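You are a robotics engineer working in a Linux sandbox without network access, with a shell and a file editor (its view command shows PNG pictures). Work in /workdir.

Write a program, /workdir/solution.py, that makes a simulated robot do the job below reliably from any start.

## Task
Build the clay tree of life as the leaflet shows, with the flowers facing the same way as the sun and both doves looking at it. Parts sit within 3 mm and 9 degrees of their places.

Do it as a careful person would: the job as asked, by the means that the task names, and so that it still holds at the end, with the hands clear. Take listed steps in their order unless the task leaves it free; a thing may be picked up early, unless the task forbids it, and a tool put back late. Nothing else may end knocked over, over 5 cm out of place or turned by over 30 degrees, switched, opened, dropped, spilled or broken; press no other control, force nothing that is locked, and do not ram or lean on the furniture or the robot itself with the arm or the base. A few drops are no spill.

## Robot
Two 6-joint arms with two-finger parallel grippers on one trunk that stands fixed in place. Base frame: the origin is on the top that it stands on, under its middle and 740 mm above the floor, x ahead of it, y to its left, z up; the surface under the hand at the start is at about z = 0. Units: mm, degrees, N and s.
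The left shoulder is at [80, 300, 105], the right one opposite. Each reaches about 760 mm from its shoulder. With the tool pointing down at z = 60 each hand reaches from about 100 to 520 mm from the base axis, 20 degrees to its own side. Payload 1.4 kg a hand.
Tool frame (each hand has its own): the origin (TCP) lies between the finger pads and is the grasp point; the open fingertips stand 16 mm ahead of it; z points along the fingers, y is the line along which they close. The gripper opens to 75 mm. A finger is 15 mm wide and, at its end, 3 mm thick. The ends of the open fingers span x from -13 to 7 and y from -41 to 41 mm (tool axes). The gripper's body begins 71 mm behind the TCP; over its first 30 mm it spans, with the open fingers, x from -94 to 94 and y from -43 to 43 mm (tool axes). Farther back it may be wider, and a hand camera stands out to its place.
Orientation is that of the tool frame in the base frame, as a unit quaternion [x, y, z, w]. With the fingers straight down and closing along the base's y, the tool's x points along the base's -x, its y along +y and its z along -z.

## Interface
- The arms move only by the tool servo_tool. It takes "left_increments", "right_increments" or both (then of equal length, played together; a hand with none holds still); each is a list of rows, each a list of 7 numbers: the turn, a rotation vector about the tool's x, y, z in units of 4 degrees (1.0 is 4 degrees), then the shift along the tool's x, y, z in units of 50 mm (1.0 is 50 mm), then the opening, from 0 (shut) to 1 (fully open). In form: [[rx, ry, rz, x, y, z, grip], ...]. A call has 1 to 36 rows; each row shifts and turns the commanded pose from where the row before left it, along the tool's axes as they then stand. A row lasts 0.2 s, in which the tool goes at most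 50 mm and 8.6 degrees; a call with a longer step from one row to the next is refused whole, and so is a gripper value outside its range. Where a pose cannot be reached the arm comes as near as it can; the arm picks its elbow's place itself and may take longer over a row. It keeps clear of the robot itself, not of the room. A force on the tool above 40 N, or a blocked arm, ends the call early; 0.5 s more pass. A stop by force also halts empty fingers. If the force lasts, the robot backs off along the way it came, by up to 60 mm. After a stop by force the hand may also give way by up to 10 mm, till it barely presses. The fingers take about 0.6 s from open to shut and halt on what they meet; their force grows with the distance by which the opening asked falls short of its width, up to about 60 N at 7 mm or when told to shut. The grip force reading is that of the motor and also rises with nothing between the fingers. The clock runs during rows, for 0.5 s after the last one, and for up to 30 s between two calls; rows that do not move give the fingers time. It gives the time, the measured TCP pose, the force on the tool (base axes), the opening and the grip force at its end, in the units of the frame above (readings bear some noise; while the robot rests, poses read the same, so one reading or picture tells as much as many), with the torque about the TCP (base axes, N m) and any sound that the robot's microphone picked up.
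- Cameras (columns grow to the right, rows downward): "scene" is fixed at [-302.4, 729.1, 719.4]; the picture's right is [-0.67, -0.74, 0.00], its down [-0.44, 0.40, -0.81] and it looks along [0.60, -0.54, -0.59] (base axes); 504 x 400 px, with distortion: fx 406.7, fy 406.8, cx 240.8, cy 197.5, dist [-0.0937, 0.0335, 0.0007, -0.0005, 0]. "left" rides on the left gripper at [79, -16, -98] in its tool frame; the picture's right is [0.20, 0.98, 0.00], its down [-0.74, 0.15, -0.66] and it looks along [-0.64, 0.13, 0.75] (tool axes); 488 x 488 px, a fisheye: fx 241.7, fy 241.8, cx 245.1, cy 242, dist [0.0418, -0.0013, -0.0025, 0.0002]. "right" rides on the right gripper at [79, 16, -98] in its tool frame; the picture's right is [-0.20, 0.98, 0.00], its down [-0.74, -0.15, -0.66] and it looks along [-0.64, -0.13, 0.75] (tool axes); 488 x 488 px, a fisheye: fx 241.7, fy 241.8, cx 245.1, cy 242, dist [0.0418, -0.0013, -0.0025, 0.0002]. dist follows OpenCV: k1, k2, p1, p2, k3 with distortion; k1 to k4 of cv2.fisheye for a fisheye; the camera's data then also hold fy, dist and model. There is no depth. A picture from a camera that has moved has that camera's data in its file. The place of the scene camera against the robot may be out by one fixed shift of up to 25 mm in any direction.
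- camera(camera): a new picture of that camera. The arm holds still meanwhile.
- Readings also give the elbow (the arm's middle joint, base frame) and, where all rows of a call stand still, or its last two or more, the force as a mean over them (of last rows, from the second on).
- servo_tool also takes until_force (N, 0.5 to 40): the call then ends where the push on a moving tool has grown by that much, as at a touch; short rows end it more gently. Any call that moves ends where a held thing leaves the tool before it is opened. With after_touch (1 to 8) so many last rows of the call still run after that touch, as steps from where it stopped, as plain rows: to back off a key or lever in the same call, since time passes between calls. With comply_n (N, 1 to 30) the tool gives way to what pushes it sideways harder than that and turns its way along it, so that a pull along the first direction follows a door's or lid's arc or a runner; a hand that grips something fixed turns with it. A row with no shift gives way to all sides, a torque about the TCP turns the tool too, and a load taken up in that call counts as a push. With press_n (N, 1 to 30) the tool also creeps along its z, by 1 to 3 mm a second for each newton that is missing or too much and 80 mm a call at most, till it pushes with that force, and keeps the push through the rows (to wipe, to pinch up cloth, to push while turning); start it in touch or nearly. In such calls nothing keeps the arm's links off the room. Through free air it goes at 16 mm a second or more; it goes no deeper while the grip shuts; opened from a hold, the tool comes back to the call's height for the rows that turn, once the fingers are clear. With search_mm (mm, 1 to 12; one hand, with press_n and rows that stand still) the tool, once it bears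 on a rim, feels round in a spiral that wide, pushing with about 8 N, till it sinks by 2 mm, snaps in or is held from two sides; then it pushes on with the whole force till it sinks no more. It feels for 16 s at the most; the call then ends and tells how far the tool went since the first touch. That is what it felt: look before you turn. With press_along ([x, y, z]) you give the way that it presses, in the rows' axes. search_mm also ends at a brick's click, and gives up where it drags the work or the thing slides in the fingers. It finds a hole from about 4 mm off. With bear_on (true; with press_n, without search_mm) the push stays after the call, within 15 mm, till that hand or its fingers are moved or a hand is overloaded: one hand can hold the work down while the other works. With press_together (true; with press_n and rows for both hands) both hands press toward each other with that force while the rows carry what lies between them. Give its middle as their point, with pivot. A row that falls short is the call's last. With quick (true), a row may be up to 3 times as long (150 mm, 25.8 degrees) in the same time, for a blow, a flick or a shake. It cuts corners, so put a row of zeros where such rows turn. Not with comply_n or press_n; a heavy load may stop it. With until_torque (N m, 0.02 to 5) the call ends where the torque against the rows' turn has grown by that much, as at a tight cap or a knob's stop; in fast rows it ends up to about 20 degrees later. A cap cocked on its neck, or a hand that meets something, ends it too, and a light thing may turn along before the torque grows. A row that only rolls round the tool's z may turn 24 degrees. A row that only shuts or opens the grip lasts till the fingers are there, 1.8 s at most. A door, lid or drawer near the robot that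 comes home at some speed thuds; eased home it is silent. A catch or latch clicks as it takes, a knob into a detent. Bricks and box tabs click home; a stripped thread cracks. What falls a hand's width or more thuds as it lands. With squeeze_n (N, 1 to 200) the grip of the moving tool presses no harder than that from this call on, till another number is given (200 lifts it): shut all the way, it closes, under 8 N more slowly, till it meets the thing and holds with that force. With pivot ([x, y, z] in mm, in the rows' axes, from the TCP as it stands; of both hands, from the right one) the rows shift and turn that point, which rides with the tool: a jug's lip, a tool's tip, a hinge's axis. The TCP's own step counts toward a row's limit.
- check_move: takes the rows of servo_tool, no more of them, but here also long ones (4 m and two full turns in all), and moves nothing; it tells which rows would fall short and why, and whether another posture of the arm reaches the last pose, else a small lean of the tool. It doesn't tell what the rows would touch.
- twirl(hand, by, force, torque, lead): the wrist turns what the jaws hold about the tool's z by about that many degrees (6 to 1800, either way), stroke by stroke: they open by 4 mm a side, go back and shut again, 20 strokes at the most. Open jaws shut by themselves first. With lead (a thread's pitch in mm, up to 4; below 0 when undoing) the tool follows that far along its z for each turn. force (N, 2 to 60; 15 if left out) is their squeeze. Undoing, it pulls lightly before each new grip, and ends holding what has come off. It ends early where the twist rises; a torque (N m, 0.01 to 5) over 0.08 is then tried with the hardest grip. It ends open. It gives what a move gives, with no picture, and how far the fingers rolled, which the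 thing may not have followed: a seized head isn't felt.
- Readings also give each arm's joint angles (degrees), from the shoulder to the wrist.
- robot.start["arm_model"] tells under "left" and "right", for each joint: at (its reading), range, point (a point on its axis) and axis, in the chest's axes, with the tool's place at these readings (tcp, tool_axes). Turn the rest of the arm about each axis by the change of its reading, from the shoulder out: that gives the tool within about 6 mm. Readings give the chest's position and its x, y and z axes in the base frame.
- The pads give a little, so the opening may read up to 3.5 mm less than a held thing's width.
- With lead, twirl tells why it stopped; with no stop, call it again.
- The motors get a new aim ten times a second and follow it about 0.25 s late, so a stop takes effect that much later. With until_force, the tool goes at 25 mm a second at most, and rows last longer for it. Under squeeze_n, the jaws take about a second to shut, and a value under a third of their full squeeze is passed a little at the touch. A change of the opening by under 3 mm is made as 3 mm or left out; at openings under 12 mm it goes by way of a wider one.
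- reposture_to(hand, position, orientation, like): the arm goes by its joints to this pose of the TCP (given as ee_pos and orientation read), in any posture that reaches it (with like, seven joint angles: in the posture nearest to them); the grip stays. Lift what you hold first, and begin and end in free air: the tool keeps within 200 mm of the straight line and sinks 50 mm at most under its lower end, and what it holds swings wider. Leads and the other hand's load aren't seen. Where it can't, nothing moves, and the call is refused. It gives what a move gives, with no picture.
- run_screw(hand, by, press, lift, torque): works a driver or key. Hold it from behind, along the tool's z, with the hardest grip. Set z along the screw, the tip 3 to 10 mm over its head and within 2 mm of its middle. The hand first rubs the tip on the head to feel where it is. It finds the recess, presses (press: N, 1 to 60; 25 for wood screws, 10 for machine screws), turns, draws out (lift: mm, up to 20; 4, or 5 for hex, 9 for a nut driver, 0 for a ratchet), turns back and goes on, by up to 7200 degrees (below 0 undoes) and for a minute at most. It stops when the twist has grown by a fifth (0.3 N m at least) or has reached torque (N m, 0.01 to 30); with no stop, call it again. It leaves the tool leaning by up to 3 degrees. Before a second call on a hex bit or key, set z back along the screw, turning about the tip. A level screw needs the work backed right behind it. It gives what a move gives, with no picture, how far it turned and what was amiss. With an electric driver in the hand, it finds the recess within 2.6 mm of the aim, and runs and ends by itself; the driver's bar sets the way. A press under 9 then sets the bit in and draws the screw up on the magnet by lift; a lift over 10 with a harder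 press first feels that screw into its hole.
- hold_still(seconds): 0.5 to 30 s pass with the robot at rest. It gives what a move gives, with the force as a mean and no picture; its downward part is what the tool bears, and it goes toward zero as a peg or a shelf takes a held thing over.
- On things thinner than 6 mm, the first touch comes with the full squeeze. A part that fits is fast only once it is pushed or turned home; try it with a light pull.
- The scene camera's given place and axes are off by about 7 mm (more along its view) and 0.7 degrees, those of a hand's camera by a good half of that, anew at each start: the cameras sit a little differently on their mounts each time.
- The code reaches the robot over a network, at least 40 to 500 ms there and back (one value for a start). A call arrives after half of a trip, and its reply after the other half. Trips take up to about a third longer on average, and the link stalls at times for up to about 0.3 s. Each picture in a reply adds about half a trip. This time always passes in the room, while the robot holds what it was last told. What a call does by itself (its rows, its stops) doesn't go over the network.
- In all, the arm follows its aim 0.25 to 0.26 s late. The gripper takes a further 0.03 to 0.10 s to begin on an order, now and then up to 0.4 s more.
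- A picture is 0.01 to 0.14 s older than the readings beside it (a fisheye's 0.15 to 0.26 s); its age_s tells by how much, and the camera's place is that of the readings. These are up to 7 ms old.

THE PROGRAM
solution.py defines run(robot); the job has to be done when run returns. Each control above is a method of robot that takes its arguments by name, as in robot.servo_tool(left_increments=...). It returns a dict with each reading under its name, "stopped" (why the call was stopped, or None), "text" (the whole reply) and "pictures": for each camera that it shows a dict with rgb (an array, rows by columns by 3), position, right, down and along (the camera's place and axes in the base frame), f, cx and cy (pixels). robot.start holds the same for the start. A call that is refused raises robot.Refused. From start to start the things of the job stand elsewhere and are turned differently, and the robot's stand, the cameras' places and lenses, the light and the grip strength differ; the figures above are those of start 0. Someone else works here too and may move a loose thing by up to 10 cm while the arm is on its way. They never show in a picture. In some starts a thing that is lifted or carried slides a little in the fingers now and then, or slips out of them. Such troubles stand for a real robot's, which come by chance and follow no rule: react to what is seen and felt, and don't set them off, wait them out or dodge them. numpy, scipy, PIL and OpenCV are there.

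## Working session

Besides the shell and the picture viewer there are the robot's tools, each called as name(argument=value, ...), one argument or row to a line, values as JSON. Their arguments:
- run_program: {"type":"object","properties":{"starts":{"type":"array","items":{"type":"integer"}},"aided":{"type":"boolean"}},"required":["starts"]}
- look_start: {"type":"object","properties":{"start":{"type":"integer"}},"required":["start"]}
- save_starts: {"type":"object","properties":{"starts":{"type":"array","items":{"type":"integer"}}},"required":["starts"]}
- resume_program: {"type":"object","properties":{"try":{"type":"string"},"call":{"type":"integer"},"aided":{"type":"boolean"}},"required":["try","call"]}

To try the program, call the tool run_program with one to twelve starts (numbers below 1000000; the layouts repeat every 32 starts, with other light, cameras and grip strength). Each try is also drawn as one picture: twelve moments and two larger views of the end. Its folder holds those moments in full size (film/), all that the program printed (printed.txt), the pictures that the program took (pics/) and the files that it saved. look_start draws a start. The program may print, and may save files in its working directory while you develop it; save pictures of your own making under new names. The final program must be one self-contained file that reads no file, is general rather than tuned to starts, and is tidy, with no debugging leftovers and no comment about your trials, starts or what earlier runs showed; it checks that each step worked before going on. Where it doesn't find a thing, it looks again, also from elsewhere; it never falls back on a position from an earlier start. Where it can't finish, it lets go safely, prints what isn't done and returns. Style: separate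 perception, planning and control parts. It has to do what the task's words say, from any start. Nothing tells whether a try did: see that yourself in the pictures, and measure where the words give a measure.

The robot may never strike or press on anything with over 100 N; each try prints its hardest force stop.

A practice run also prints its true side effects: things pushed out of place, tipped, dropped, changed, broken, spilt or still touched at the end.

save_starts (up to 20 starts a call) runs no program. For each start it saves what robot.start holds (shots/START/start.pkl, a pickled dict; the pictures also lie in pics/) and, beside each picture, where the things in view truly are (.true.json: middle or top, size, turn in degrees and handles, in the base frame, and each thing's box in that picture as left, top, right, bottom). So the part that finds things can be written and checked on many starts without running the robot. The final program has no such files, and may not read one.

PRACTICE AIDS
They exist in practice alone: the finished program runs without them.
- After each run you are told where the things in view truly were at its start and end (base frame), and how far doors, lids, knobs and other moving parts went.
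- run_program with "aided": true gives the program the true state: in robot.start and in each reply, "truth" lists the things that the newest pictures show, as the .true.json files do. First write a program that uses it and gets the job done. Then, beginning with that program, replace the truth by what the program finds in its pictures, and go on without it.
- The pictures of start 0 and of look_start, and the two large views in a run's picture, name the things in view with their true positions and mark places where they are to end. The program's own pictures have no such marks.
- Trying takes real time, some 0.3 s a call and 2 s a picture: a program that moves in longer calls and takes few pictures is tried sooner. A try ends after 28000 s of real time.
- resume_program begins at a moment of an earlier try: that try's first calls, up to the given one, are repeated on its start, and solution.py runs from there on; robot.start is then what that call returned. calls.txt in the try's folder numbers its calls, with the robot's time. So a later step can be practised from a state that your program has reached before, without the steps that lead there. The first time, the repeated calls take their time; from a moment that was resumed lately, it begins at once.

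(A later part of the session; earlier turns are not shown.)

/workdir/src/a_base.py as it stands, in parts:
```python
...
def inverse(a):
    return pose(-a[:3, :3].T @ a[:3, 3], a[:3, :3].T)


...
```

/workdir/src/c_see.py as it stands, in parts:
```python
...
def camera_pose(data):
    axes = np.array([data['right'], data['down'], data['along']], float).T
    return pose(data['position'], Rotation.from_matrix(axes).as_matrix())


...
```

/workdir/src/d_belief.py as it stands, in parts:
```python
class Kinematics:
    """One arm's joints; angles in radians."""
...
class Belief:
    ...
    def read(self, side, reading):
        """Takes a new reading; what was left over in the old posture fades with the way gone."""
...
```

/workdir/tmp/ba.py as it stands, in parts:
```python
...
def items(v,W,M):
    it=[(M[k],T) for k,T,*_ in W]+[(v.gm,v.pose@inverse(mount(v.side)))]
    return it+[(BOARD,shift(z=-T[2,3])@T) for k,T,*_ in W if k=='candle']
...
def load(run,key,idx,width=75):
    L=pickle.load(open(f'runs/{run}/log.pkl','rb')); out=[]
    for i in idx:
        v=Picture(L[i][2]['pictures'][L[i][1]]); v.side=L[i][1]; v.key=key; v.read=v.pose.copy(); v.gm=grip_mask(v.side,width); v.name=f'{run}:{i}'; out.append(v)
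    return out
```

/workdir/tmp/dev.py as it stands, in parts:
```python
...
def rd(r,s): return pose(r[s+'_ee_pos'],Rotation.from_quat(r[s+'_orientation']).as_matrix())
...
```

```bash
cd /workdir; cat src/d_belief.py; cat tmp/dev.py; cat tmp/t1.py
```

```text
class Kinematics:
    """One arm's joints; angles in radians."""

    def __init__(self, start, side):
        model, chest = start['arm_model'][side], np.array(start['chest position'])
        self.used = np.flatnonzero(np.linalg.norm(model['axis'], axis=1) > 0.5)
        self.at, self.limits = np.radians(model['at'])[self.used], np.radians(model['range'])[self.used]
        self.points, self.axes = np.array(model['point'])[self.used] + chest, unit(np.array(model['axis'])[self.used])
        self.tool = pose(model['tcp'] + chest, Rotation.from_matrix(np.array(model['tool_axes']).T).as_matrix())
        wrist = self.points[5] + self.axes[5] * ((self.points[4] - self.points[5]) @ self.axes[5])
        self.wrist = transform(inverse(self.tool), wrist)
        self.home = self._angles(self.tool)
        corners = [self._in_plane(p - self.points[0], self.home[0]) for p in (*self.points[1:4], wrist)]
        self.shoulder, self.links = corners[0], np.diff(corners)
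        self.senses = np.sign([self.axes[0, 2], np.cross(self.axes[4], self.tool[:3, 2]) @ self.axes[1],
                               -self.axes[5] @ self.tool[:3, 2]])

    @staticmethod
    def _in_plane(vector, bearing):
        return complex(vector[0] * np.cos(bearing) + vector[1] * np.sin(bearing), vector[2])

    def _angles(self, tool):
        """The arm's bearing, and the tool's dip in the arm's plane, its swing out of it and its roll."""
        x, y, _ = transform(tool, self.wrist) - self.points[0]
        bearing = np.arctan2(y, x)
        side = np.array([-np.sin(bearing), np.cos(bearing), 0]) @ tool[:3, :3]
        return np.array([bearing, np.angle(self._in_plane(tool[:3, 2], bearing)),
                         np.arcsin(np.clip(side[2], -1, 1)), np.arctan2(side[1], side[0])])

    def solve(self, tool):
        """Joint angles for a pose, and their least distance to a limit in degrees (below 0: out of reach)."""
        angles = self._angles(tool)
        bearing, dip, swing, roll = wrap(angles - self.home, 2 * np.pi)
        span = (self._in_plane(transform(tool, self.wrist) - self.points[0], angles[0])
                - self.links[2] * np.exp(1j * dip) - self.shoulder)
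        upper, lower = np.abs(self.links[:2])
        cosine = (abs(span) ** 2 + upper ** 2 - lower ** 2) / (2 * upper * abs(span))
        elbow = upper * np.exp(1j * (np.angle(span) + np.arccos(np.clip(cosine, -1, 1))))
        first, second = -np.angle(elbow / self.links[0]), -np.angle((span - elbow) / self.links[1])
        joints = self.at + [self.senses[0] * bearing, first, second - first, -dip - second,
                            self.senses[1] * swing, self.senses[2] * roll]
        margin = np.degrees(np.minimum(joints - self.limits[:, 0], self.limits[:, 1] - joints)).min()
        return joints, min(margin, (upper + lower - abs(span) - 10) / 3)

    def place(self, joints):
        """The tool's pose, and a point on each joint's axis with that axis."""
        moved, points, axes = np.eye(4), [], []
        for point, axis, angle in zip(self.points, self.axes, joints - self.at):
            points.append(transform(moved, point))
            axes.append(moved[:3, :3] @ axis)
            about = rotation(axis * angle)
            moved = moved @ pose(point - about @ point, about)
        return moved @ self.tool, np.array(points), np.array(axes)


class ArmError:
    """Where a tool truly is, given its reading.

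    The unknowns are the joints' zeros (6), their sag per N m (6), the arm's
    footing (6), and what is left over in the present posture (6).
    """
    LEFT_OVER = spread(0.5, 0.15)
    PRIOR = np.r_[np.radians([2.0] * 6 + [0.6] * 6) ** 2, np.diag(spread((6, 4, 3), 0.4)), np.diag(LEFT_OVER)]

    @staticmethod
    def correct(arm, reading, values):
        """The true pose, and the twists in the base frame that the unknowns give it."""
        joints = arm.solve(reading)[0]
        plain, points, axes = arm.place(joints)
        weights = [(12, 1, points[1:3].mean(0)), (10, 2, points[2:4].mean(0)), (5, 3, points[4]),
                   (7, 5, transform(plain, (-44, 0, -110)))]
        torques = sum(np.sum(np.cross(at - points, (0, 0, -newtons / 1000)) * axes, 1) * (np.arange(6) <= last)
                      for newtons, last, at in weights)
        bent, points, axes = arm.place(joints + values[:6] + values[6:12] * torques)
        footing = pose(arm.points[0])
        true = nudge(nudge(footing, values[12:18]) @ inverse(footing) @ bent @ inverse(plain) @ reading, values[18:])
        turns = np.c_[np.cross(points, axes), axes].T
        return true, np.c_[turns, turns * torques, adjoint(footing), adjoint(true)]


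class Belief:
    """A Kalman filter over the arms' errors, the cameras' mounts and the parts' poses.

    Every frame but the hands' hangs on a parent: a hand, another part, or the table (None).
    """

    def __init__(self, arms, mounts):
        self.arms, self.cov, self.slots = arms, np.zeros((0, 0)), {}
        self.errors, self.readings, self.local, self.parent, self.kind = {}, {}, {}, {}, {}
        self._frames = {}
        for side in arms:
            self.errors[side] = np.zeros(len(ArmError.PRIOR))
            self._restart(side, np.diag(ArmError.PRIOR))
            self.put(side + ' camera', None, side, mounts[side], spread((3, 3, 4), 0.4))

    def copy(self):
        twin = copy.copy(self)
        twin.__dict__.update({name: value.copy() for name, value in vars(self).items()})
        return twin

    def _restart(self, name, cov):
        if name not in self.slots:
            self.slots[name] = slice(len(self.cov), len(self.cov) + len(cov))
            self.cov = np.pad(self.cov, (0, len(cov)))
        slot = self.slots[name]
        self.cov[slot], self.cov[:, slot] = 0, 0
        self.cov[slot, slot] = cov
        self._frames = {}

    def put(self, name, kind, parent, local, cov):
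        """Adds a frame or hangs it up anew."""
        self.parent[name], self.local[name] = parent, local
        if kind:
            self.kind[name] = kind
        self._restart(name, cov)

    def loosen(self, name, cov):
        slot = self.slots[name]
        slot = slice(slot.stop - 6, slot.stop)
        self.cov[slot, slot] += cov

    def read(self, side, reading):
        """Takes a new reading; what was left over in the old posture fades with the way gone."""
        if side in self.readings:
            mm, degrees = gap_between(self.readings[side], reading)
            kept = np.exp(-mm / 60 - degrees / 20 - 0.1 * (mm > 0.4))
            slot = slice(self.slots[side].stop - 6, self.slots[side].stop)
            self.cov[slot] *= kept
            self.cov[:, slot] *= kept
            self.cov[slot, slot] += (1 - kept ** 2) * ArmError.LEFT_OVER
            self.errors[side] = self.errors[side] * np.r_[np.ones(18), np.full(6, kept)]
        self.readings[side] = reading
        self._frames = {}

    def reading_for(self, side, tool):
        """The reading at which the tool truly has this pose."""
        reading = tool
        for _ in range(3):
            reading = reading @ inverse(ArmError.correct(self.arms[side], reading, self.errors[side])[0]) @ tool
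        return reading

    def _frame(self, name):
        if name not in self._frames:
            at, slopes = np.eye(4), np.zeros((6, len(self.cov)))
            if name in self.arms:
                at, slopes[:, self.slots[name]] = ArmError.correct(self.arms[name], self.readings[name],
                                                                   self.errors[name])
            elif name is not None:
                above, inherited = self._frame(self.parent[name])
                at, slopes = above @ self.local[name], inherited.copy()
                slopes[:, self.slots[name]] = adjoint(at)
            self._frames[name] = at, slopes
        return self._frames[name]

    def pose(self, name):
        return self._frame(name)[0]

    def relative(self, name, base):
        """A frame's pose in another, that pose's covariance, and its slopes to the unknowns."""
        (at, slopes), (base_at, base_slopes) = self._frame(name), self._frame(base)
        slopes = adjoint(inverse(at)) @ (slopes - base_slopes)
        return inverse(base_at) @ at, slopes @ self.cov @ slopes.T, slopes

    def _weigh(self, name, base, fit):
        expected, cov, slopes = self.relative(name, base)
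        size = self.kind[name].radius if name in self.kind else 40
        flaws = spread(0.12, np.degrees(0.2 / size))
        inverted = np.linalg.inv(np.eye(6) + fit.information @ (cov + flaws))
        drive = inverted @ (fit.information @ twist_between(expected, fit.local) + fit.pull)
        return slopes, drive, inverted @ fit.information, drive @ (cov + flaws) @ drive

    def surprise(self, name, base, fit):
        return self._weigh(name, base, fit)[3]

    def fuse(self, name, base, fit):
        slopes, drive, gain, _ = self._weigh(name, base, fit)
        lever = self.cov @ slopes.T
        step = lever @ drive
        self.cov = self.cov - lever @ gain @ lever.T
        self.cov = (self.cov + self.cov.T) / 2
        for other, slot in self.slots.items():
            if other in self.arms:
                self.errors[other] = self.errors[other] + step[slot]
            else:
                self.local[other] = nudge(self.local[other], step[slot])
        self._frames = {}

    def held_by(self, side):
        return next((name for name in self.kind if self.parent[name] == side), None)

    def laid_out(self, kind=None):
        """The parts that still stand by themselves."""
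        return [name for name, own in self.kind.items() if self.parent[name] is None and kind in (None, own)]

    def mesh(self, name):
        return self.kind[name].standing if self.parent[name] is None else self.kind[name].loose

    def jolt(self, name):
        """The covariance of a small sudden move of a part."""
        parent = self.parent[name]
        if parent is None:
            return spread((4, 4, 0.3), (0.3, 0.3, 4))
        if parent not in self.arms:
            return spread((0.5, 0.5, 4), 3)
        from_pads = adjoint(inverse(self.local[name]) @ shift(z=6))
        return from_pads @ spread((3, 0.5, 3), (2, 6, 2)) @ from_pads.T


class Eyes:
    """Brings the belief into line with pictures."""

    def __init__(self, belief):
        self.belief = belief
        self.cast = {side: np.zeros(3) for side in belief.arms}
        self.faces, self.fits = {}, {}
        self.picture = self.side = self.width = None

    def draw(self, belief, extra=None):
        """Draws the hand, the parts in view and maybe one more item, which comes last."""
        self.picture.pose = belief.pose(self.side + ' camera')
        names, items = [self.side], [(hand_mesh(round(self.width * 2) / 2), belief.pose(self.side))]
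        for name, kind in belief.kind.items():
            middle = transform(inverse(self.picture.pose) @ belief.pose(name), kind.middle)
            distance = np.linalg.norm(middle)
            off_axis = np.arccos(middle[2] / distance) - np.arcsin(min(kind.radius / distance, 1))
            if off_axis < 1.1 and distance < 330 + 2 * kind.radius:
                names.append(name)
                items.append((belief.mesh(name), belief.pose(name)))
        return names, Drawing(self.picture, items + ([extra] if extra else []))

    def absorb(self, side, data, width, focus=()):
        """Fits all parts in view. Returns those that should show but don't."""
        self.picture, self.side, self.width = Picture(data, self.cast[side]), side, width
        camera, trial = side + ' camera', self.belief.copy()
        names, drawing = self.draw(trial)
        areas = {name: drawing.area(index) for index, name in enumerate(names)}
        order = sorted(names, key=lambda name: (name != side, trial.parent.get(name) != side, -areas[name]))
        seen, jolted, absent = [], [], []
        for name in order:
            sighting = Sighting(drawing, names.index(name))
            if not sighting.usable or areas[name] < 80 or (name == side and not 20 < width):
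                continue
            expected, cov, _ = trial.relative(name, camera)
            fit = sighting.fit(expected, cov)
            odd = trial.surprise(name, camera, fit) > 25
            if name != side and (odd or fit.edges < (0.8 if name in focus else 0.45)):
                other = sighting.fit(expected, cov + trial.jolt(name))
                if convincing(other) and other.edges > 0.5 and merit(other) > merit(fit) + (-0.03 if odd else 0.12):
                    trial.loosen(name, trial.jolt(name))
                    jolted.append(name)
                    fit, odd = other, False
            if convincing(fit) and not odd:
                trial.fuse(name, camera, fit)
                seen.append(name)
            elif name != side and fit.paint < 0.55 and areas[name] > 150:
                absent.append(name)
        self._commit(trial, seen, jolted)
        return absent

    def _commit(self, trial, seen, jolted):
        """Draws the parts where the first round found them, and fuses the finer fits."""
        belief, camera = self.belief, self.side + ' camera'
        for name in belief.kind:
            belief.loosen(name, belief.jolt(name) * (1 if name in jolted else 1e-4))
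        names, drawing = self.draw(trial)
        self.fits, tints = {}, [np.zeros((30, 3))]
        for name in (name for name in seen if name in names):
            sighting = Sighting(drawing, names.index(name))
            if sighting.usable:
                fit = self.fits[name] = sighting.refine(*belief.relative(name, camera)[:2], sighting.drawn, (2, 2))
                belief.fuse(name, camera, fit)
                tints.append(sighting.tints(fit.local))
                self._note_face(name, fit.local)
        self.cast[self.side] = self.cast[self.side] + 0.5 * np.median(np.vstack(tints), 0)

    def _note_face(self, name, local):
        """Counts how often a flower's or the sun's face shows on its front rather than on its back."""
        belief, kind = self.belief, self.belief.kind.get(name)
        if kind is None or kind.face is None or belief.parent[name] is not None:
            return
        facing = -unit(inverse(local)[:3, 3] - (0, 0, kind.face))[0]
        if abs(facing) < 0.45:
            return
        plain, marks, radius = (YELLOW, [ORANGE], 9) if kind.name == 'crown' else (kind.key.paint, [WHITE, ORANGE], 4)
        angle = np.linspace(0, 2 * np.pi, 16, endpoint=False)
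        ring = np.c_[np.full(16, -np.sign(facing) * SLAB / 2), radius * np.cos(angle), kind.face + radius * np.sin(angle)]
        tones = self.picture.look_up(self.picture.tones, self.picture.pixels(transform(local, ring)))
        unmarked, marked = likeness(tones, plain), np.max([likeness(tones, paint) for paint in marks], 0)
        marked_share = np.mean(unmarked < 0.1) if marked.max() > 0.1 else 0
        self.faces[name] = self.faces.get(name, 0) + facing * (marked_share - np.mean(unmarked > 0.3))
        if self.faces[name] < 0:
            self.faces[name] *= -1
            belief.put(name, kind, None, belief.local[name] @ turn(z=180), spread((2, 2, 0.3), (0.3, 0.3, 3)))

    def _spots(self, kind, taken, middle, reach):
        """Places on the table where a kind's paint stands out."""
        steps = np.arange(-reach, reach + 1, 2.0)
        grid = np.stack(np.meshgrid(steps + middle[0], steps + middle[1], [kind.rest + kind.key.height]), -1)[:, :, 0]
        pixels = self.picture.project(grid)
        paint = self.picture.paint_map(kind.key.paint) ** 2 * ~taken
        flat = (self.picture.look_up(paint, pixels) * self.picture.inside(pixels)).astype(np.float32)
        size = kind.key.radius / 2
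        peaks = cv2.GaussianBlur(flat, (0, 0), 0.6 * size) - cv2.GaussianBlur(flat, (0, 0), 2 * size)
        highest = cv2.dilate(peaks, np.ones((int(4 * size) | 1,) * 2))
        rows, columns = np.nonzero((peaks >= highest) & (peaks > 0.07))
        best = np.argsort(-peaks[rows, columns])[:6]
        return grid[rows[best], columns[best], :2]

    def _turns(self, kind, spot):
        """The likeliest poses of a part near a spot, by its paints."""
        mesh = kind.standing
        points, quads = mesh.sample(260, mesh.areas ** 0.8 * (mesh.paint != HOLE) * (mesh.normals[:, 2] > -0.5))
        offsets = kind.key.radius * np.array([-0.5, -0.25, 0, 0.25, 0.5])
        yaws = np.arange(-90, 90 if kind.face or kind.period == 180 else 270, 9) if kind.period > 90 else [0]
        yaws = np.arange(-45, 45, 6) if kind.name == 'foot' else yaws
        poses = np.array([shift(spot[0] + x, spot[1] + y, kind.rest) @ turn(z=yaw)
                          for yaw, x, y in product(yaws, offsets, offsets)])
        placings = inverse(self.picture.pose) @ poses
        eyes = -np.einsum('nij,ni->nj', placings[:, :3, :3], placings[:, :3, 3])
        weights = np.maximum(unit(eyes) @ mesh.normals[quads].T, 0)
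        scores = paint_scores(self.picture, placings, points, mesh.paint[quads], 2.0)
        scores = np.sum((scores - 0.3) * weights, 1) / weights.sum(1).mean()
        by_yaw = scores.reshape(len(yaws), -1)
        first = np.argmax(by_yaw.max(1))
        second = np.argmax(by_yaw.max(1) - 9 * (np.abs(wrap(np.array(yaws) - yaws[first], 180)) < 25))
        return [poses[k * by_yaw.shape[1] + by_yaw[k].argmax()] for k in {first, second} if by_yaw[k].max() > 0.03]

    def find(self, name, kind, middle, reach):
        """Looks for a standing part that the belief doesn't explain yet, and enters it."""
        others, camera = self.belief.copy(), self.side + ' camera'
        others.kind.pop(name, None)
        taken = cv2.dilate((self.draw(others)[1].item >= 0).astype(np.uint8), np.ones((5, 5))) > 0
        best = None
        for spot in self._spots(kind, taken, middle, reach):
            for guess in self._turns(kind, spot):
                fit, trial = self._try_pose(others, name, kind, guess)
                if fit and fit.edges > 0.55 and fit.paint > 0.65 and (not best or merit(fit) > merit(best[0])):
                    best = fit, trial
            if best:
                break
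        if not best:
            return False
        found = best[1].pose(name)
        self.belief.put(name, kind, None, shift(*found[:2, 3], kind.rest) @ turn(z=heading(found)), self.UNPLACED)
        self.belief.fuse(name, camera, best[0])
        self.fits[name] = best[0]
        self.faces.pop(name, None)
        self._note_face(name, best[0].local)
        return True

    UNPLACED = spread((30, 30, 0.4), (0.4, 0.4, 15))

    def _try_pose(self, others, name, kind, guess):
        camera, fit = self.side + ' camera', None
        trial = others.copy()
        trial.put(name, None, None, guess, self.UNPLACED)
        expected, cov, _ = trial.relative(name, camera)
        local = expected
        for stage in range(2):
            drawing = self.draw(others, (kind.standing, others.pose(camera) @ local))[1]
            sighting = Sighting(drawing, len(drawing.items) - 1)
            if not sighting.usable or len(sighting.contour.points) < 30:
                return None, None
            if stage == 0:
                local = sighting.search(local, spread((3, 3, 1), (1, 1, 5)))
            fit = sighting.refine(expected, cov, local, (3, 2, 2) if stage else (5, 4, 3))
            local = fit.local
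            if fit.paint < 0.5:
                return None, None
        if trial.surprise(name, camera, fit) > 20:
            return None, None
        trial.fuse(name, camera, fit)
        return fit, trial

    def discover(self):
        """Enters parts that haven't been seen before."""
        for kind_name, count in SUPPLY.items():
            for name in (f'{kind_name} {k + 1}' for k in range(count)):
                below = self.belief.pose(self.side)[:2, 3]
                if name not in self.belief.kind and not self.find(name, KINDS[kind_name], below, 240):
                    break
import sys,pickle,time,json,glob,os
for f in sorted(glob.glob('/workdir/src/*.py')): exec(compile(open(f).read(),f,'exec'))
np.set_printoptions(precision=2,suppress=True,linewidth=170)
def rd(r,s): return pose(r[s+'_ee_pos'],Rotation.from_quat(r[s+'_orientation']).as_matrix())
def overlay(eyes,sc=2,gam=0.8):
    names,d=eyes.draw(eyes.belief); p=eyes.picture
    im=cv2.resize((255*(p.rgb[:,:,::-1]/255)**gam).astype(np.uint8),None,fx=sc,fy=sc,interpolation=cv2.INTER_CUBIC)
    for i,n in enumerate(names):
        c=d.contour(i,1.5 if sc>2 else 2.5)
        for q in p.pixels(transform(d.local[i],c.points)): cv2.circle(im,tuple(np.int32(((q+.5)*sc-.5)*16)),10 if sc<4 else 16,(0,255,0) if n in eyes.fits else (255,0,255),-1,cv2.LINE_AA,4)
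    return im[::-1,::-1]
def grid(ims,c,f='/workdir/tmp/o.png'):
    while len(ims)%c: ims.append(ims[0]*0)
    cv2.imwrite(f,np.vstack([np.hstack(ims[i:i+c]) for i in range(0,len(ims),c)]))
def short(n): return ''.join(w[:2] for w in n.split())
exec(open('tmp/dev.py').read())
run,s=sys.argv[1],sys.argv[2]; idx=eval(sys.argv[3])
st=pickle.load(open(f'shots/{s}/start.pkl','rb')); L=pickle.load(open(f'runs/{run}/log.pkl','rb'))
arms={k:Kinematics(st,k) for k in('left','right')}; mounts={k:inverse(rd(st,k))@camera_pose(st['pictures'][k]) for k in arms}
for k in arms:
    q=arms[k].at+np.random.uniform(-.5,.5,6); T=arms[k].place(q)[0]; print(np.degrees(arms[k].solve(T)[0]-q))
B=Belief(arms,mounts); E=Eyes(B)
for k in arms: B.read(k,rd(st,k)); E.absorb(k,st['pictures'][k],75); print({short(n):'%.2f %.2f'%(f.edges,f.paint) for n,f in E.fits.items()})
ims=[]
for i in idx:
    side=L[i][1]; d=L[i][2]['pictures'][side]; w=L[i][3][side+'_grip_width'] if len(L[i])>3 else 75
    B.read(side,camera_pose(d)@inverse(mounts[side])); t=time.time(); ab=E.absorb(side,d,w); t1=time.time(); E.discover()
    print(i,side,'%.1f %.1f'%(t1-t,time.time()-t1),'absent',ab,' '.join(short(n)+':%.0f/%.0f'%(100*f.edges,100*f.paint) for n,f in E.fits.items()),E.cast[side]); ims.append(cv2.resize(overlay(E),(650,650),interpolation=cv2.INTER_AREA))
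for n in B.kind: print(n,B.pose(n)[:3,3],round(heading(B.pose(n))),round(E.faces.get(n,0),1))
grid(ims[:6],3)
```

```bash
cd /workdir; cat lib0.py; cat tmp/lib1.py; cat solution.py | head -80; cat shots/0/pics/000_left.true.json | head -c 2500; ls shots/0 shots/0/pics runs
```

```text
import numpy as np, cv2, pickle
from scipy.spatial.transform import Rotation as Rot
np.set_printoptions(precision=1, suppress=True, linewidth=160)
DOWN = np.diag([-1.0, 1.0, -1.0])
def orient(yaw=0, pitch=0, roll=0):
    return (Rot.from_euler('z', yaw, degrees=True)*Rot.from_euler('y', -pitch, degrees=True)).as_matrix() @ DOWN @ Rot.from_euler('z', roll, degrees=True).as_matrix()
class Arm:
    def __init__(s, robot, side):
        s.r, s.side = robot, side
        s.last = robot.start
        s.R, s.p = s.read()
        s.grip = s.last[side+'_grip_width']/75
    def read(s):
        return Rot.from_quat(s.last[s.side+'_orientation']).as_matrix(), np.array(s.last[s.side+'_ee_pos'], float)
    def rows(s, R, p, step=35., ang=7., grip=None):
        if grip is not None: s.grip = grip
        rv = Rot.from_matrix(s.R.T @ R).as_rotvec()
        n = max(1, int(np.ceil(max(np.linalg.norm(p-s.p)/step, np.degrees(np.linalg.norm(rv))/ang))))
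        out = []
        d = (np.asarray(p, float)-s.p)/n
        dR = Rot.from_rotvec(rv/n).as_matrix()
        for i in range(n):
            out.append([*map(float, np.degrees(rv/n)/4), *map(float, s.R.T @ d/50), float(min(1, s.grip))])
            s.R = s.R @ dR; s.p = s.p + d
        return out
    def go(s, R, p, step=35., ang=7., grip=None, wait=0, **kw):
        rows = s.rows(R, np.asarray(p, float), step, ang, grip)
        rows += [[0.]*6+[float(min(1, s.grip))]]*wait
        for i in range(0, len(rows), 36):
            s.last = s.r.servo_tool(**{s.side+'_increments': rows[i:i+36]}, **kw)
        Rm, pm = s.read()
        print(s.side, 'cmd', s.p, 'err', pm-s.p, 'rot', np.degrees(Rot.from_matrix(Rm @ s.R.T).as_rotvec()), 'F', s.last[s.side+'_ft_force'], s.last['stopped'], s.last[s.side+'_joint angles'], 't', s.last['time'])
        if np.linalg.norm(pm-s.p) > 8 or Rot.from_matrix(Rm @ s.R.T).magnitude() > 0.05:
            print('RESYNC', s.last['text'][:300].split('left_ee')[0], s.last['text'].split('elbow')[-1]); s.R, s.p = Rm, pm
        return s.last
LOG = []
def snap(robot, cam, tag=''):
    r = robot.camera(camera=cam)
    LOG.append((tag, cam, r))
    pickle.dump(LOG, open('log.pkl', 'wb'))
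    return r
import numpy as np, cv2, pickle
from scipy.spatial.transform import Rotation as Rot
np.set_printoptions(precision=1, suppress=True, linewidth=160)
DOWN = np.diag([-1.0, 1.0, -1.0])
def orient(yaw=0, pitch=0, roll=0):
    return (Rot.from_euler('z', yaw, degrees=True)*Rot.from_euler('y', -pitch, degrees=True)).as_matrix() @ DOWN @ Rot.from_euler('z', roll, degrees=True).as_matrix()
class Arm:
    def __init__(s, robot, side):
        s.r, s.side = robot, side
        s.last = robot.start
        s.R, s.p = s.read()
        s.grip = s.last[side+'_grip_width']/75
    def read(s):
        return Rot.from_quat(s.last[s.side+'_orientation']).as_matrix(), np.array(s.last[s.side+'_ee_pos'], float)
    def rows(s, R, p, step=35., ang=7., grip=None):
        if grip is not None: s.grip = grip
        rv = Rot.from_matrix(s.R.T @ R).as_rotvec()
        n = max(1, int(np.ceil(max(np.linalg.norm(p-s.p)/step, np.degrees(np.linalg.norm(rv))/ang))))
        out = []
        d = (np.asarray(p, float)-s.p)/n
        dR = Rot.from_rotvec(rv/n).as_matrix()
        for i in range(n):
            out.append([*map(float, np.degrees(rv/n)/4), *map(float, s.R.T @ d/50), float(min(1, s.grip))])
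            s.R = s.R @ dR; s.p = s.p + d
        return out
    def go(s, R, p, step=35., ang=7., grip=None, wait=0, **kw):
        rows = s.rows(R, np.asarray(p, float), step, ang, grip)
        rows += [[0.]*6+[float(min(1, s.grip))]]*wait
        for i in range(0, len(rows), 36):
            s.last = s.r.servo_tool(**{s.side+'_increments': rows[i:i+36]}, **kw)
        Rm, pm = s.read()
        print(s.side, 'cmd', s.p, 'err', pm-s.p, 'rot', np.degrees(Rot.from_matrix(Rm @ s.R.T).as_rotvec()), 'F', s.last[s.side+'_ft_force'], s.last['stopped'])
        if 'out of reach' in s.last['text'] and Rot.from_matrix(Rm @ s.R.T).magnitude() > 0.05:
            print('RESYNC', s.last['text'][:300].split('left_ee')[0], s.last['text'].split('elbow')[-1]); s.R, s.p = Rm, pm
        return s.last
LOG = []
def snap(robot, cam, tag=''):
    r = robot.camera(camera=cam)
    LOG.append((tag, cam, r))
    pickle.dump(LOG, open('log.pkl', 'wb'))
    return r
import numpy as np, cv2, pickle
from scipy.spatial.transform import Rotation as Rot
np.set_printoptions(precision=1, suppress=True, linewidth=160)
DOWN = np.diag([-1.0, 1.0, -1.0])
def orient(yaw=0, pitch=0, roll=0):
    return (Rot.from_euler('z', yaw, degrees=True)*Rot.from_euler('y', -pitch, degrees=True)).as_matrix() @ DOWN @ Rot.from_euler('z', roll, degrees=True).as_matrix()
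class Arm:
    def __init__(s, robot, side):
        s.r, s.side = robot, side
        s.last = robot.start
        s.R, s.p = s.read()
        s.grip = s.last[side+'_grip_width']/75
    def read(s):
        return Rot.from_quat(s.last[s.side+'_orientation']).as_matrix(), np.array(s.last[s.side+'_ee_pos'], float)
    def rows(s, R, p, step=35., ang=7., grip=None):
        if grip is not None: s.grip = grip
        rv = Rot.from_matrix(s.R.T @ R).as_rotvec()
        n = max(1, int(np.ceil(max(np.linalg.norm(p-s.p)/step, np.degrees(np.linalg.norm(rv))/ang))))
        out = []
        d = (np.asarray(p, float)-s.p)/n
        dR = Rot.from_rotvec(rv/n).as_matrix()
        for i in range(n):
            out.append([*map(float, np.degrees(rv/n)/4), *map(float, s.R.T @ d/50), float(min(1, s.grip))])
            s.R = s.R @ dR; s.p = s.p + d
        return out
    def go(s, R, p, step=35., ang=7., grip=None, wait=0, **kw):
        rows = s.rows(R, np.asarray(p, float), step, ang, grip)
        rows += [[0.]*6+[float(min(1, s.grip))]]*wait
        for i in range(0, len(rows), 36):
            s.last = s.r.servo_tool(**{s.side+'_increments': rows[i:i+36]}, **kw)
        Rm, pm = s.read()
        print(s.side, 'cmd', s.p, 'err', pm-s.p, 'rot', np.degrees(Rot.from_matrix(Rm @ s.R.T).as_rotvec()), 'F', s.last[s.side+'_ft_force'], s.last['stopped'])
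        if 'out of reach' in s.last['text'] and Rot.from_matrix(Rm @ s.R.T).magnitude() > 0.05:
            print('RESYNC', s.last['text'][:300].split('left_ee')[0], s.last['text'].split('elbow')[-1]); s.R, s.p = Rm, pm
        return s.last
LOG = []
def snap(robot, cam, tag=''):
    r = robot.camera(camera=cam)
    LOG.append((tag, cam, r))
    pickle.dump(LOG, open('log.pkl', 'wb'))
    return r
def run(robot):
    A = Arm(robot, 'right')
    def sn(tag):
        r = robot.camera(camera='right'); LOG.append((tag, 'right', r, A.last, A.R.copy(), A.p.copy()))
    R = orient(70, 20)
    A.go(R, [300, -200, 130]); A.go(R, [300, -170, 100], wait=2); sn('0')
    for d in ([0.5, 0, 0], [-0.5, 0, 0], [0, 0.5, 0], [0, -0.5, 0], [0, 0, 0.5], [0, 0, -0.5]):
        for i in range(8): A.go(R, A.p+d); sn('step')
    p = A.p.copy()
    for i in range(6):
        A.go(R, p+[0, 0, 6]); A.go(R, p, step=2); sn('cycle')
    for i in range(6):
        A.go(R, p+[0.3*i, 0, 6]); A.go(R, p+[0.3*i, 0, 0], step=2); sn('cyclex')
    pickle.dump(LOG, open('log.pkl', 'wb'))
{"time_s": 0.0, "things": [{"name": "green bough", "centre": [365.0, 370.0, 32.0], "size": [270.0, 143.0, 49.0], "yaw": -91.0, "tilt": 0, "foot_top_z": [8.0, 57.0], "box": [154, 65, 460, 234]}, {"name": "teal bough", "centre": [224.0, 303.0, 26.0], "size": [123.0, 81.0, 33.0], "yaw": -91.0, "tilt": 0, "foot_top_z": [9.0, 42.0], "box": [191, -43, 392, 42]}, {"name": "sun crown", "centre": [172.0, 446.0, 48.0], "size": [127.0, 41.0, 77.0], "yaw": -91.0, "tilt": 0, "foot_top_z": [9.0, 86.0], "box": [446, 3, 483, 39]}, {"name": "orange bead", "centre": [248.0, 488.0, 25.0], "size": [40.0, 40.0, 32.0], "yaw": -91.0, "tilt": 0, "foot_top_z": [9.0, 41.0], "box": [439, 46, 512, 126]}, {"name": "orange bead", "centre": [246.0, 416.0, 25.0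], "size": [40.0, 40.0, 32.0], "yaw": -91.0, "tilt": 0, "foot_top_z": [9.0, 41.0], "box": [383, 4, 471, 89]}, {"name": "candle", "centre": [392.0, -164.0, 44.0], "size": [14.0, 14.0, 78.0], "yaw": -87.0, "tilt": 0, "foot_top_z": [5.0, 83.0]}, {"name": "candle", "centre": [400.0, -308.0, 44.0], "size": [14.0, 14.0, 78.0], "yaw": -87.0, "tilt": 0, "foot_top_z": [5.0, 83.0]}, {"name": "pink flower", "centre": [338.0, -312.0, 34.0], "size": [31.0, 15.0, 51.0], "yaw": -87.0, "tilt": 0, "foot_top_z": [8.0, 59.0]}, {"name": "pink flower", "centre": [206.0, -175.0, 34.0], "size": [31.0, 15.0, 51.0], "yaw": -87.0, "tilt": 0, "foot_top_z": [8.0, 59.0]}, {"name": "red clay apple", "centre": [330.0, -168.0, 31.0], "size": [29.0, 29.0, 45.0], "yaw": -87.0, "tilt": 0, "foot_top_z": [8.0, 53.0]}, {"name": "red clay apple", "centre": [214.0, -319.0, 31.0], "size": [29.0, 29.0, 45.0], "yaw": -87.0, "tilt": 0, "foot_top_z": [8.0, 53.0]}, {"name": "yellow flower", "centre": [272.0, -243.0, 34.0], "size": [31.0, 15.0, 51.0], "yaw": -87.0, "tilt": 0, "foot_top_z": [8.0, 59.0]}, {"name": "yellow flower", "centre": [268.0, -171.0, 34.0], "size": [31.0, 15.0, 51.0], "yaw": -87.0, "tilt": 0, "foot_top_z": [8.0, 59.0]}, {"name": "blue flower", "centre": [210.0, -247.0, 34.0], "size": [31.0, 15.0, 51.0], "yaw": -87.0, "tilt": 0, "foot_top_z": [8.0, 59.0]}, {"name": "blue flower", "centre": [334.0, -240.0, 34.0], "size": [31.0, 15.0, 51.0], "yaw": -87.0, "tilt": 0, "foot_top_z": [8.0, 59.0]}, {"name": "white dove", "centre": [396.0, -236.0, 32.0], "size": [48.0, 15.0, 48.0], "yaw": -87.0, "tilt": 0, "foot_top_z": [8.0, 56.0]}]}runs:
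002_start1
004_start1
005_start1
006_start3
007_start1
007_start3
008_start1
008_start3
009_start1
010_start3
011_start3

shots/0:
pics
start.pkl

shots/0/pics:
000_left.json
000_left.png
000_left.true.json
000_right.json
000_right.png
000_right.true.json
000_scene.json
000_scene.png
000_scene.true.json
```

View /workdir/start0/pics/000_scene.png

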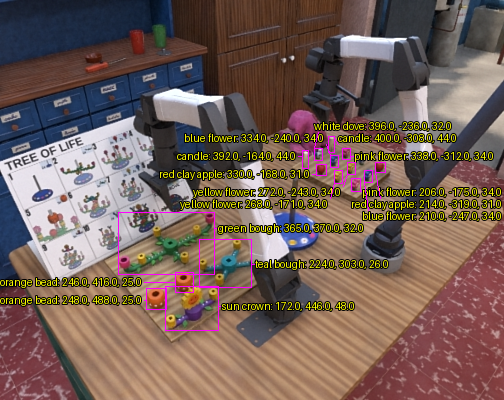

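```bash
cd /workdir; cat > tmp/k.py <<'E'
exec(open('tmp/dev.py').read())
st=pickle.load(open('shots/0/start.pkl','rb'))
print(st.keys())
for s in ('left','right'):
    m=st['arm_model'][s]
    for k,v in m.items(): print(s,k,np.round(np.array(v),2).tolist())
    K=Kinematics(st,s); print(K.links,K.shoulder,K.wrist,K.senses)
    print(inverse(rd(st,s))@camera_pose(st['pictures'][s]))
print(st['text'][:1500])
E
python tmp/k.py; cat runs/011_start3/calls.txt | head -5; ls runs/010_start3 runs/010_start3/pics | head -40
```

```text
dict_keys(['stopped', 'text', 'time', 'left_ee_pos', 'left_orientation', 'left_ft_force', 'left_moment', 'left_grip_width', 'left_finger_force', 'left_joint angles', 'left_elbow', 'right_ee_pos', 'right_orientation', 'right_ft_force', 'right_moment', 'right_grip_width', 'right_finger_force', 'right_joint angles', 'right_elbow', 'chest position', 'chest axes', 'pictures', 'arm_model'])
left at [0.26, 24.57, 0.0, 77.14, 77.79, 89.72, 0.42]
left range [[-148.0, 173.0], [-88.0, 118.0], [0.0, 0.0], [2.0, 175.0], [-88.0, 88.0], [2.0, 178.0], [-118.0, 118.0]]
left point [[60.0, 300.0, -40.9], [80.0, 299.9, 0.0], [80.0, 299.9, 0.0], [189.8, 299.4, 240.1], [441.9, 298.2, 249.1], [482.0, 298.1, 175.5], [442.8, 298.1, 139.8]]
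left axis [[0.0, 0.0, -1.0], [0.0, 1.0, 0.0], [0.0, 0.0, 0.0], [0.0, 1.0, 0.0], [0.0, 1.0, 0.0], [1.0, -0.0, 0.01], [-0.01, 0.0, 1.0]]
1 2.8 s servo_tool
2 4.2 s servo_tool
3 4.2 s camera
4 5.0 s servo_tool
5 5.0 s camera
runs/010_start3:
calls.txt
film
film.png
log.pkl
pics
printed.txt
solution.py

runs/010_start3/pics:
000_left.json
000_left.png
000_right.json
000_right.png
000_scene.json
000_scene.png
002_left.json
002_left.png
005_right.json
005_right.png
007_left.json
007_left.png
009_right.json
009_right.png
011_left.json
011_left.png
014_right.json
014_right.png
016_left.json
016_left.png
018_right.json
018_right.png
020_left.json
020_left.png
023_right.json
023_right.png
028_right.json
028_right.png
030_right.json
030_right.pngTraceback (most recent call last):
    return bound(*args, **kwds)
numpy._core._exceptions._UFuncOutputCastingError: Cannot cast ufunc 'multiply' output from dtype('float64') to dtype('bool') with casting rule 'same_kind'

During handling of the above exception, another exception occurred:

Traceback (most recent call last):
  File "/workdir/tmp/k.py", line 6, in <module>
    for k,v in m.items(): print(s,k,np.round(np.array(v),2).tolist())
                                    ~~~~~~~~^^^^^^^^^^^^^^^
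numpy._core._exceptions._UFuncOutputCastingError: Cannot cast ufunc 'multiply' output from dtype('float64') to dtype('bool') with casting rule 'same_kind'
```

```bash
cd /workdir; sed -i 's/np.round(np.array(v),2).tolist()/v/' tmp/k.py; python tmp/k.py; ls runs/006_start3/pics runs/005_start1/pics | head -60
```

```text
dict_keys(['stopped', 'text', 'time', 'left_ee_pos', 'left_orientation', 'left_ft_force', 'left_moment', 'left_grip_width', 'left_finger_force', 'left_joint angles', 'left_elbow', 'right_ee_pos', 'right_orientation', 'right_ft_force', 'right_moment', 'right_grip_width', 'right_finger_force', 'right_joint angles', 'right_elbow', 'chest position', 'chest axes', 'pictures', 'arm_model'])
left at [0.26, 24.57, 0.0, 77.14, 77.79, 89.72, 0.42]
left range [[-148.0, 173.0], [-88.0, 118.0], [0.0, 0.0], [2.0, 175.0], [-88.0, 88.0], [2.0, 178.0], [-118.0, 118.0]]
left point [[60.0, 300.0, -40.9], [80.0, 299.9, 0.0], [80.0, 299.9, 0.0], [189.8, 299.4, 240.1], [441.9, 298.2, 249.1], [482.0, 298.1, 175.5], [442.8, 298.1, 139.8]]
left axis [[0.0, 0.0, -1.0], [0.0046, 1.0, 0.0], [0.0, 0.0, 0.0], [0.0046, 1.0, 0.0], [0.0046, 1.0, 0.0], [1.0, -0.0046, 0.0086], [-0.0086, 0.0048, 1.0]]
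left slides [False, False, False, False, False, False, False]
left tcp [399.9, 297.3, 8.5]
left tool_axes [[-1.0, -0.0027, -0.0086], [-0.0026, 1.0, -0.0049], [0.0086, -0.0048, -1.0]]
[109.8+240.1j  252.1  +9.j     0.6 -73.94j] (20.000247729344782+40.900000000000006j) [ -44.03    0.05 -166.29] [-1.  1.  1.]
[[  0.2   -0.74  -0.64  79.18]
 [  0.98   0.15   0.13 -15.77]
 [ -0.    -0.66   0.75 -97.84]
 [  0.     0.     0.     1.  ]]
right at [0.24, 24.83, 0.0, 72.61, 82.63, 90.34, 0.5]
right range [[-148.0, 173.0], [-88.0, 118.0], [0.0, 0.0], [2.0, 175.0], [-88.0, 88.0], [2.0, 178.0], [-118.0, 118.0]]
right point [[60.0, -300.0, -40.9], [80.0, -299.9, 0.0], [80.0, -299.9, 0.0], [190.9, -299.4, 239.6], [441.6, -298.4, 267.4], [481.0, -298.2, 193.4], [441.4, -298.6, 158.1]]
right axis [[0.0, 0.0, 1.0], [-0.0043, 1.0, 0.0], [0.0, 0.0, 0.0], [-0.0043, 1.0, 0.0], [-0.0043, 1.0, 0.0], [-1.0, -0.0043, 0.0012], [-0.0011, -0.0059, -1.0]]
right slides [False, False, False, False, False, False, False]
right tcp [397.3, -299.2, 27.2]
right tool_axes [[-1.0, 0.0045, 0.0011], [0.0045, 1.0, -0.0059], [-0.0011, -0.0059, -1.0]]
[110.9 +239.6j  250.7  +27.8j   -0.16 -73.96j] (20.000243867964738+40.900000000000006j) [ -43.95    0.03 -166.3 ] [ 1. -1. -1.]
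[[ -0.2   -0.74  -0.64  77.59]
 [  0.98  -0.15  -0.13  16.05]
 [ -0.    -0.66   0.75 -97.44]
 [  0.     0.     0.     1.  ]]
time: 0.0
left_ee_pos: [399.8, 297.4, 113.5]
left_orientation: [-0.002, 1.0, -0.003, 0.004]
left_ft_force: [-0.4, -0.1, -1.0]
left_moment: [-0.01, 0.0, 0.02]
left_grip_width: 75.0
left_finger_force: 0.1
left_joint angles: [0.3, 24.6, 0.0, 77.1, 77.8, 89.7, 0.4]
left_elbow: [190.2, 299.0, 345.0]
right_ee_pos: [397.4, -299.2, 132.3]
right_orientation: [0.003, 1.0, -0.003, -0.001]
right_ft_force: [-0.1, 0.2, 0.9]
right_moment: [0.02, 0.03, -0.04]
right_grip_width: 75.0
right_finger_force: 0.0
right_joint angles: [0.2, 24.8, 0.0, 72.6, 82.6, 90.3, 0.5]
right_elbow: [191.1, -298.8, 345.1]
chest position: [0.3, -0.1, 104.9]
chest axes: [[1.0, 0.0, 0.0], [0.0, 1.0, 0.0], [0.0, 0.0, 1.0]]
runs/005_start1/pics:
000_left.json
000_left.png
000_right.json
000_right.png
000_scene.json
000_scene.png
003_left.json
003_left.png
006_left.json
006_left.png
008_left.json
008_left.png
010_left.json
010_left.png
013_left.json
013_left.png
015_left.json
015_left.png
017_left.json
017_left.png
020_left.json
020_left.png
022_left.json
022_left.png
024_left.json
024_left.png
027_left.json
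027_left.png
029_left.json
029_left.png
033_left.json
033_left.png
035_left.json
035_left.png
037_left.json
037_left.png
040_left.json
040_left.png
043_right.json
043_right.png
046_right.json
046_right.png
048_right.json
048_right.png
050_right.json
050_right.png
053_right.json
053_right.png
055_right.json
055_right.png
057_right.json
057_right.png
060_right.json
060_right.png
062_right.json
062_right.png

runs/006_start3/pics:
000_left.json
```

```bash
cd /workdir; ls runs/008_start1/film runs/009_start1/film; python - <<'E'
import cv2,glob
f=sorted(glob.glob('runs/008_start1/film/*'))
print([cv2.imread(x).shape for x in f][:14])
E
```

```text
runs/008_start1/film:
00_0s.png
01_5s.png
02_17s.png
03_28s.png
04_40s.png
05_45s.png
06_57s.png
07_62s.png
08_78s.png
09_83s.png
10_101s.png
11_104s.png

runs/009_start1/film:
00_0s.png
01_8s.png
02_19s.png
03_25s.png
04_33s.png
05_40s.png
06_51s.png
07_56s.png
08_62s.png
09_68s.png
10_79s.png
11_82s.png
[(400, 640, 3), (400, 640, 3), (400, 640, 3), (400, 640, 3), (400, 640, 3), (400, 640, 3), (400, 640, 3), (400, 640, 3), (400, 640, 3), (400, 640, 3), (400, 640, 3), (400, 640, 3)]
```

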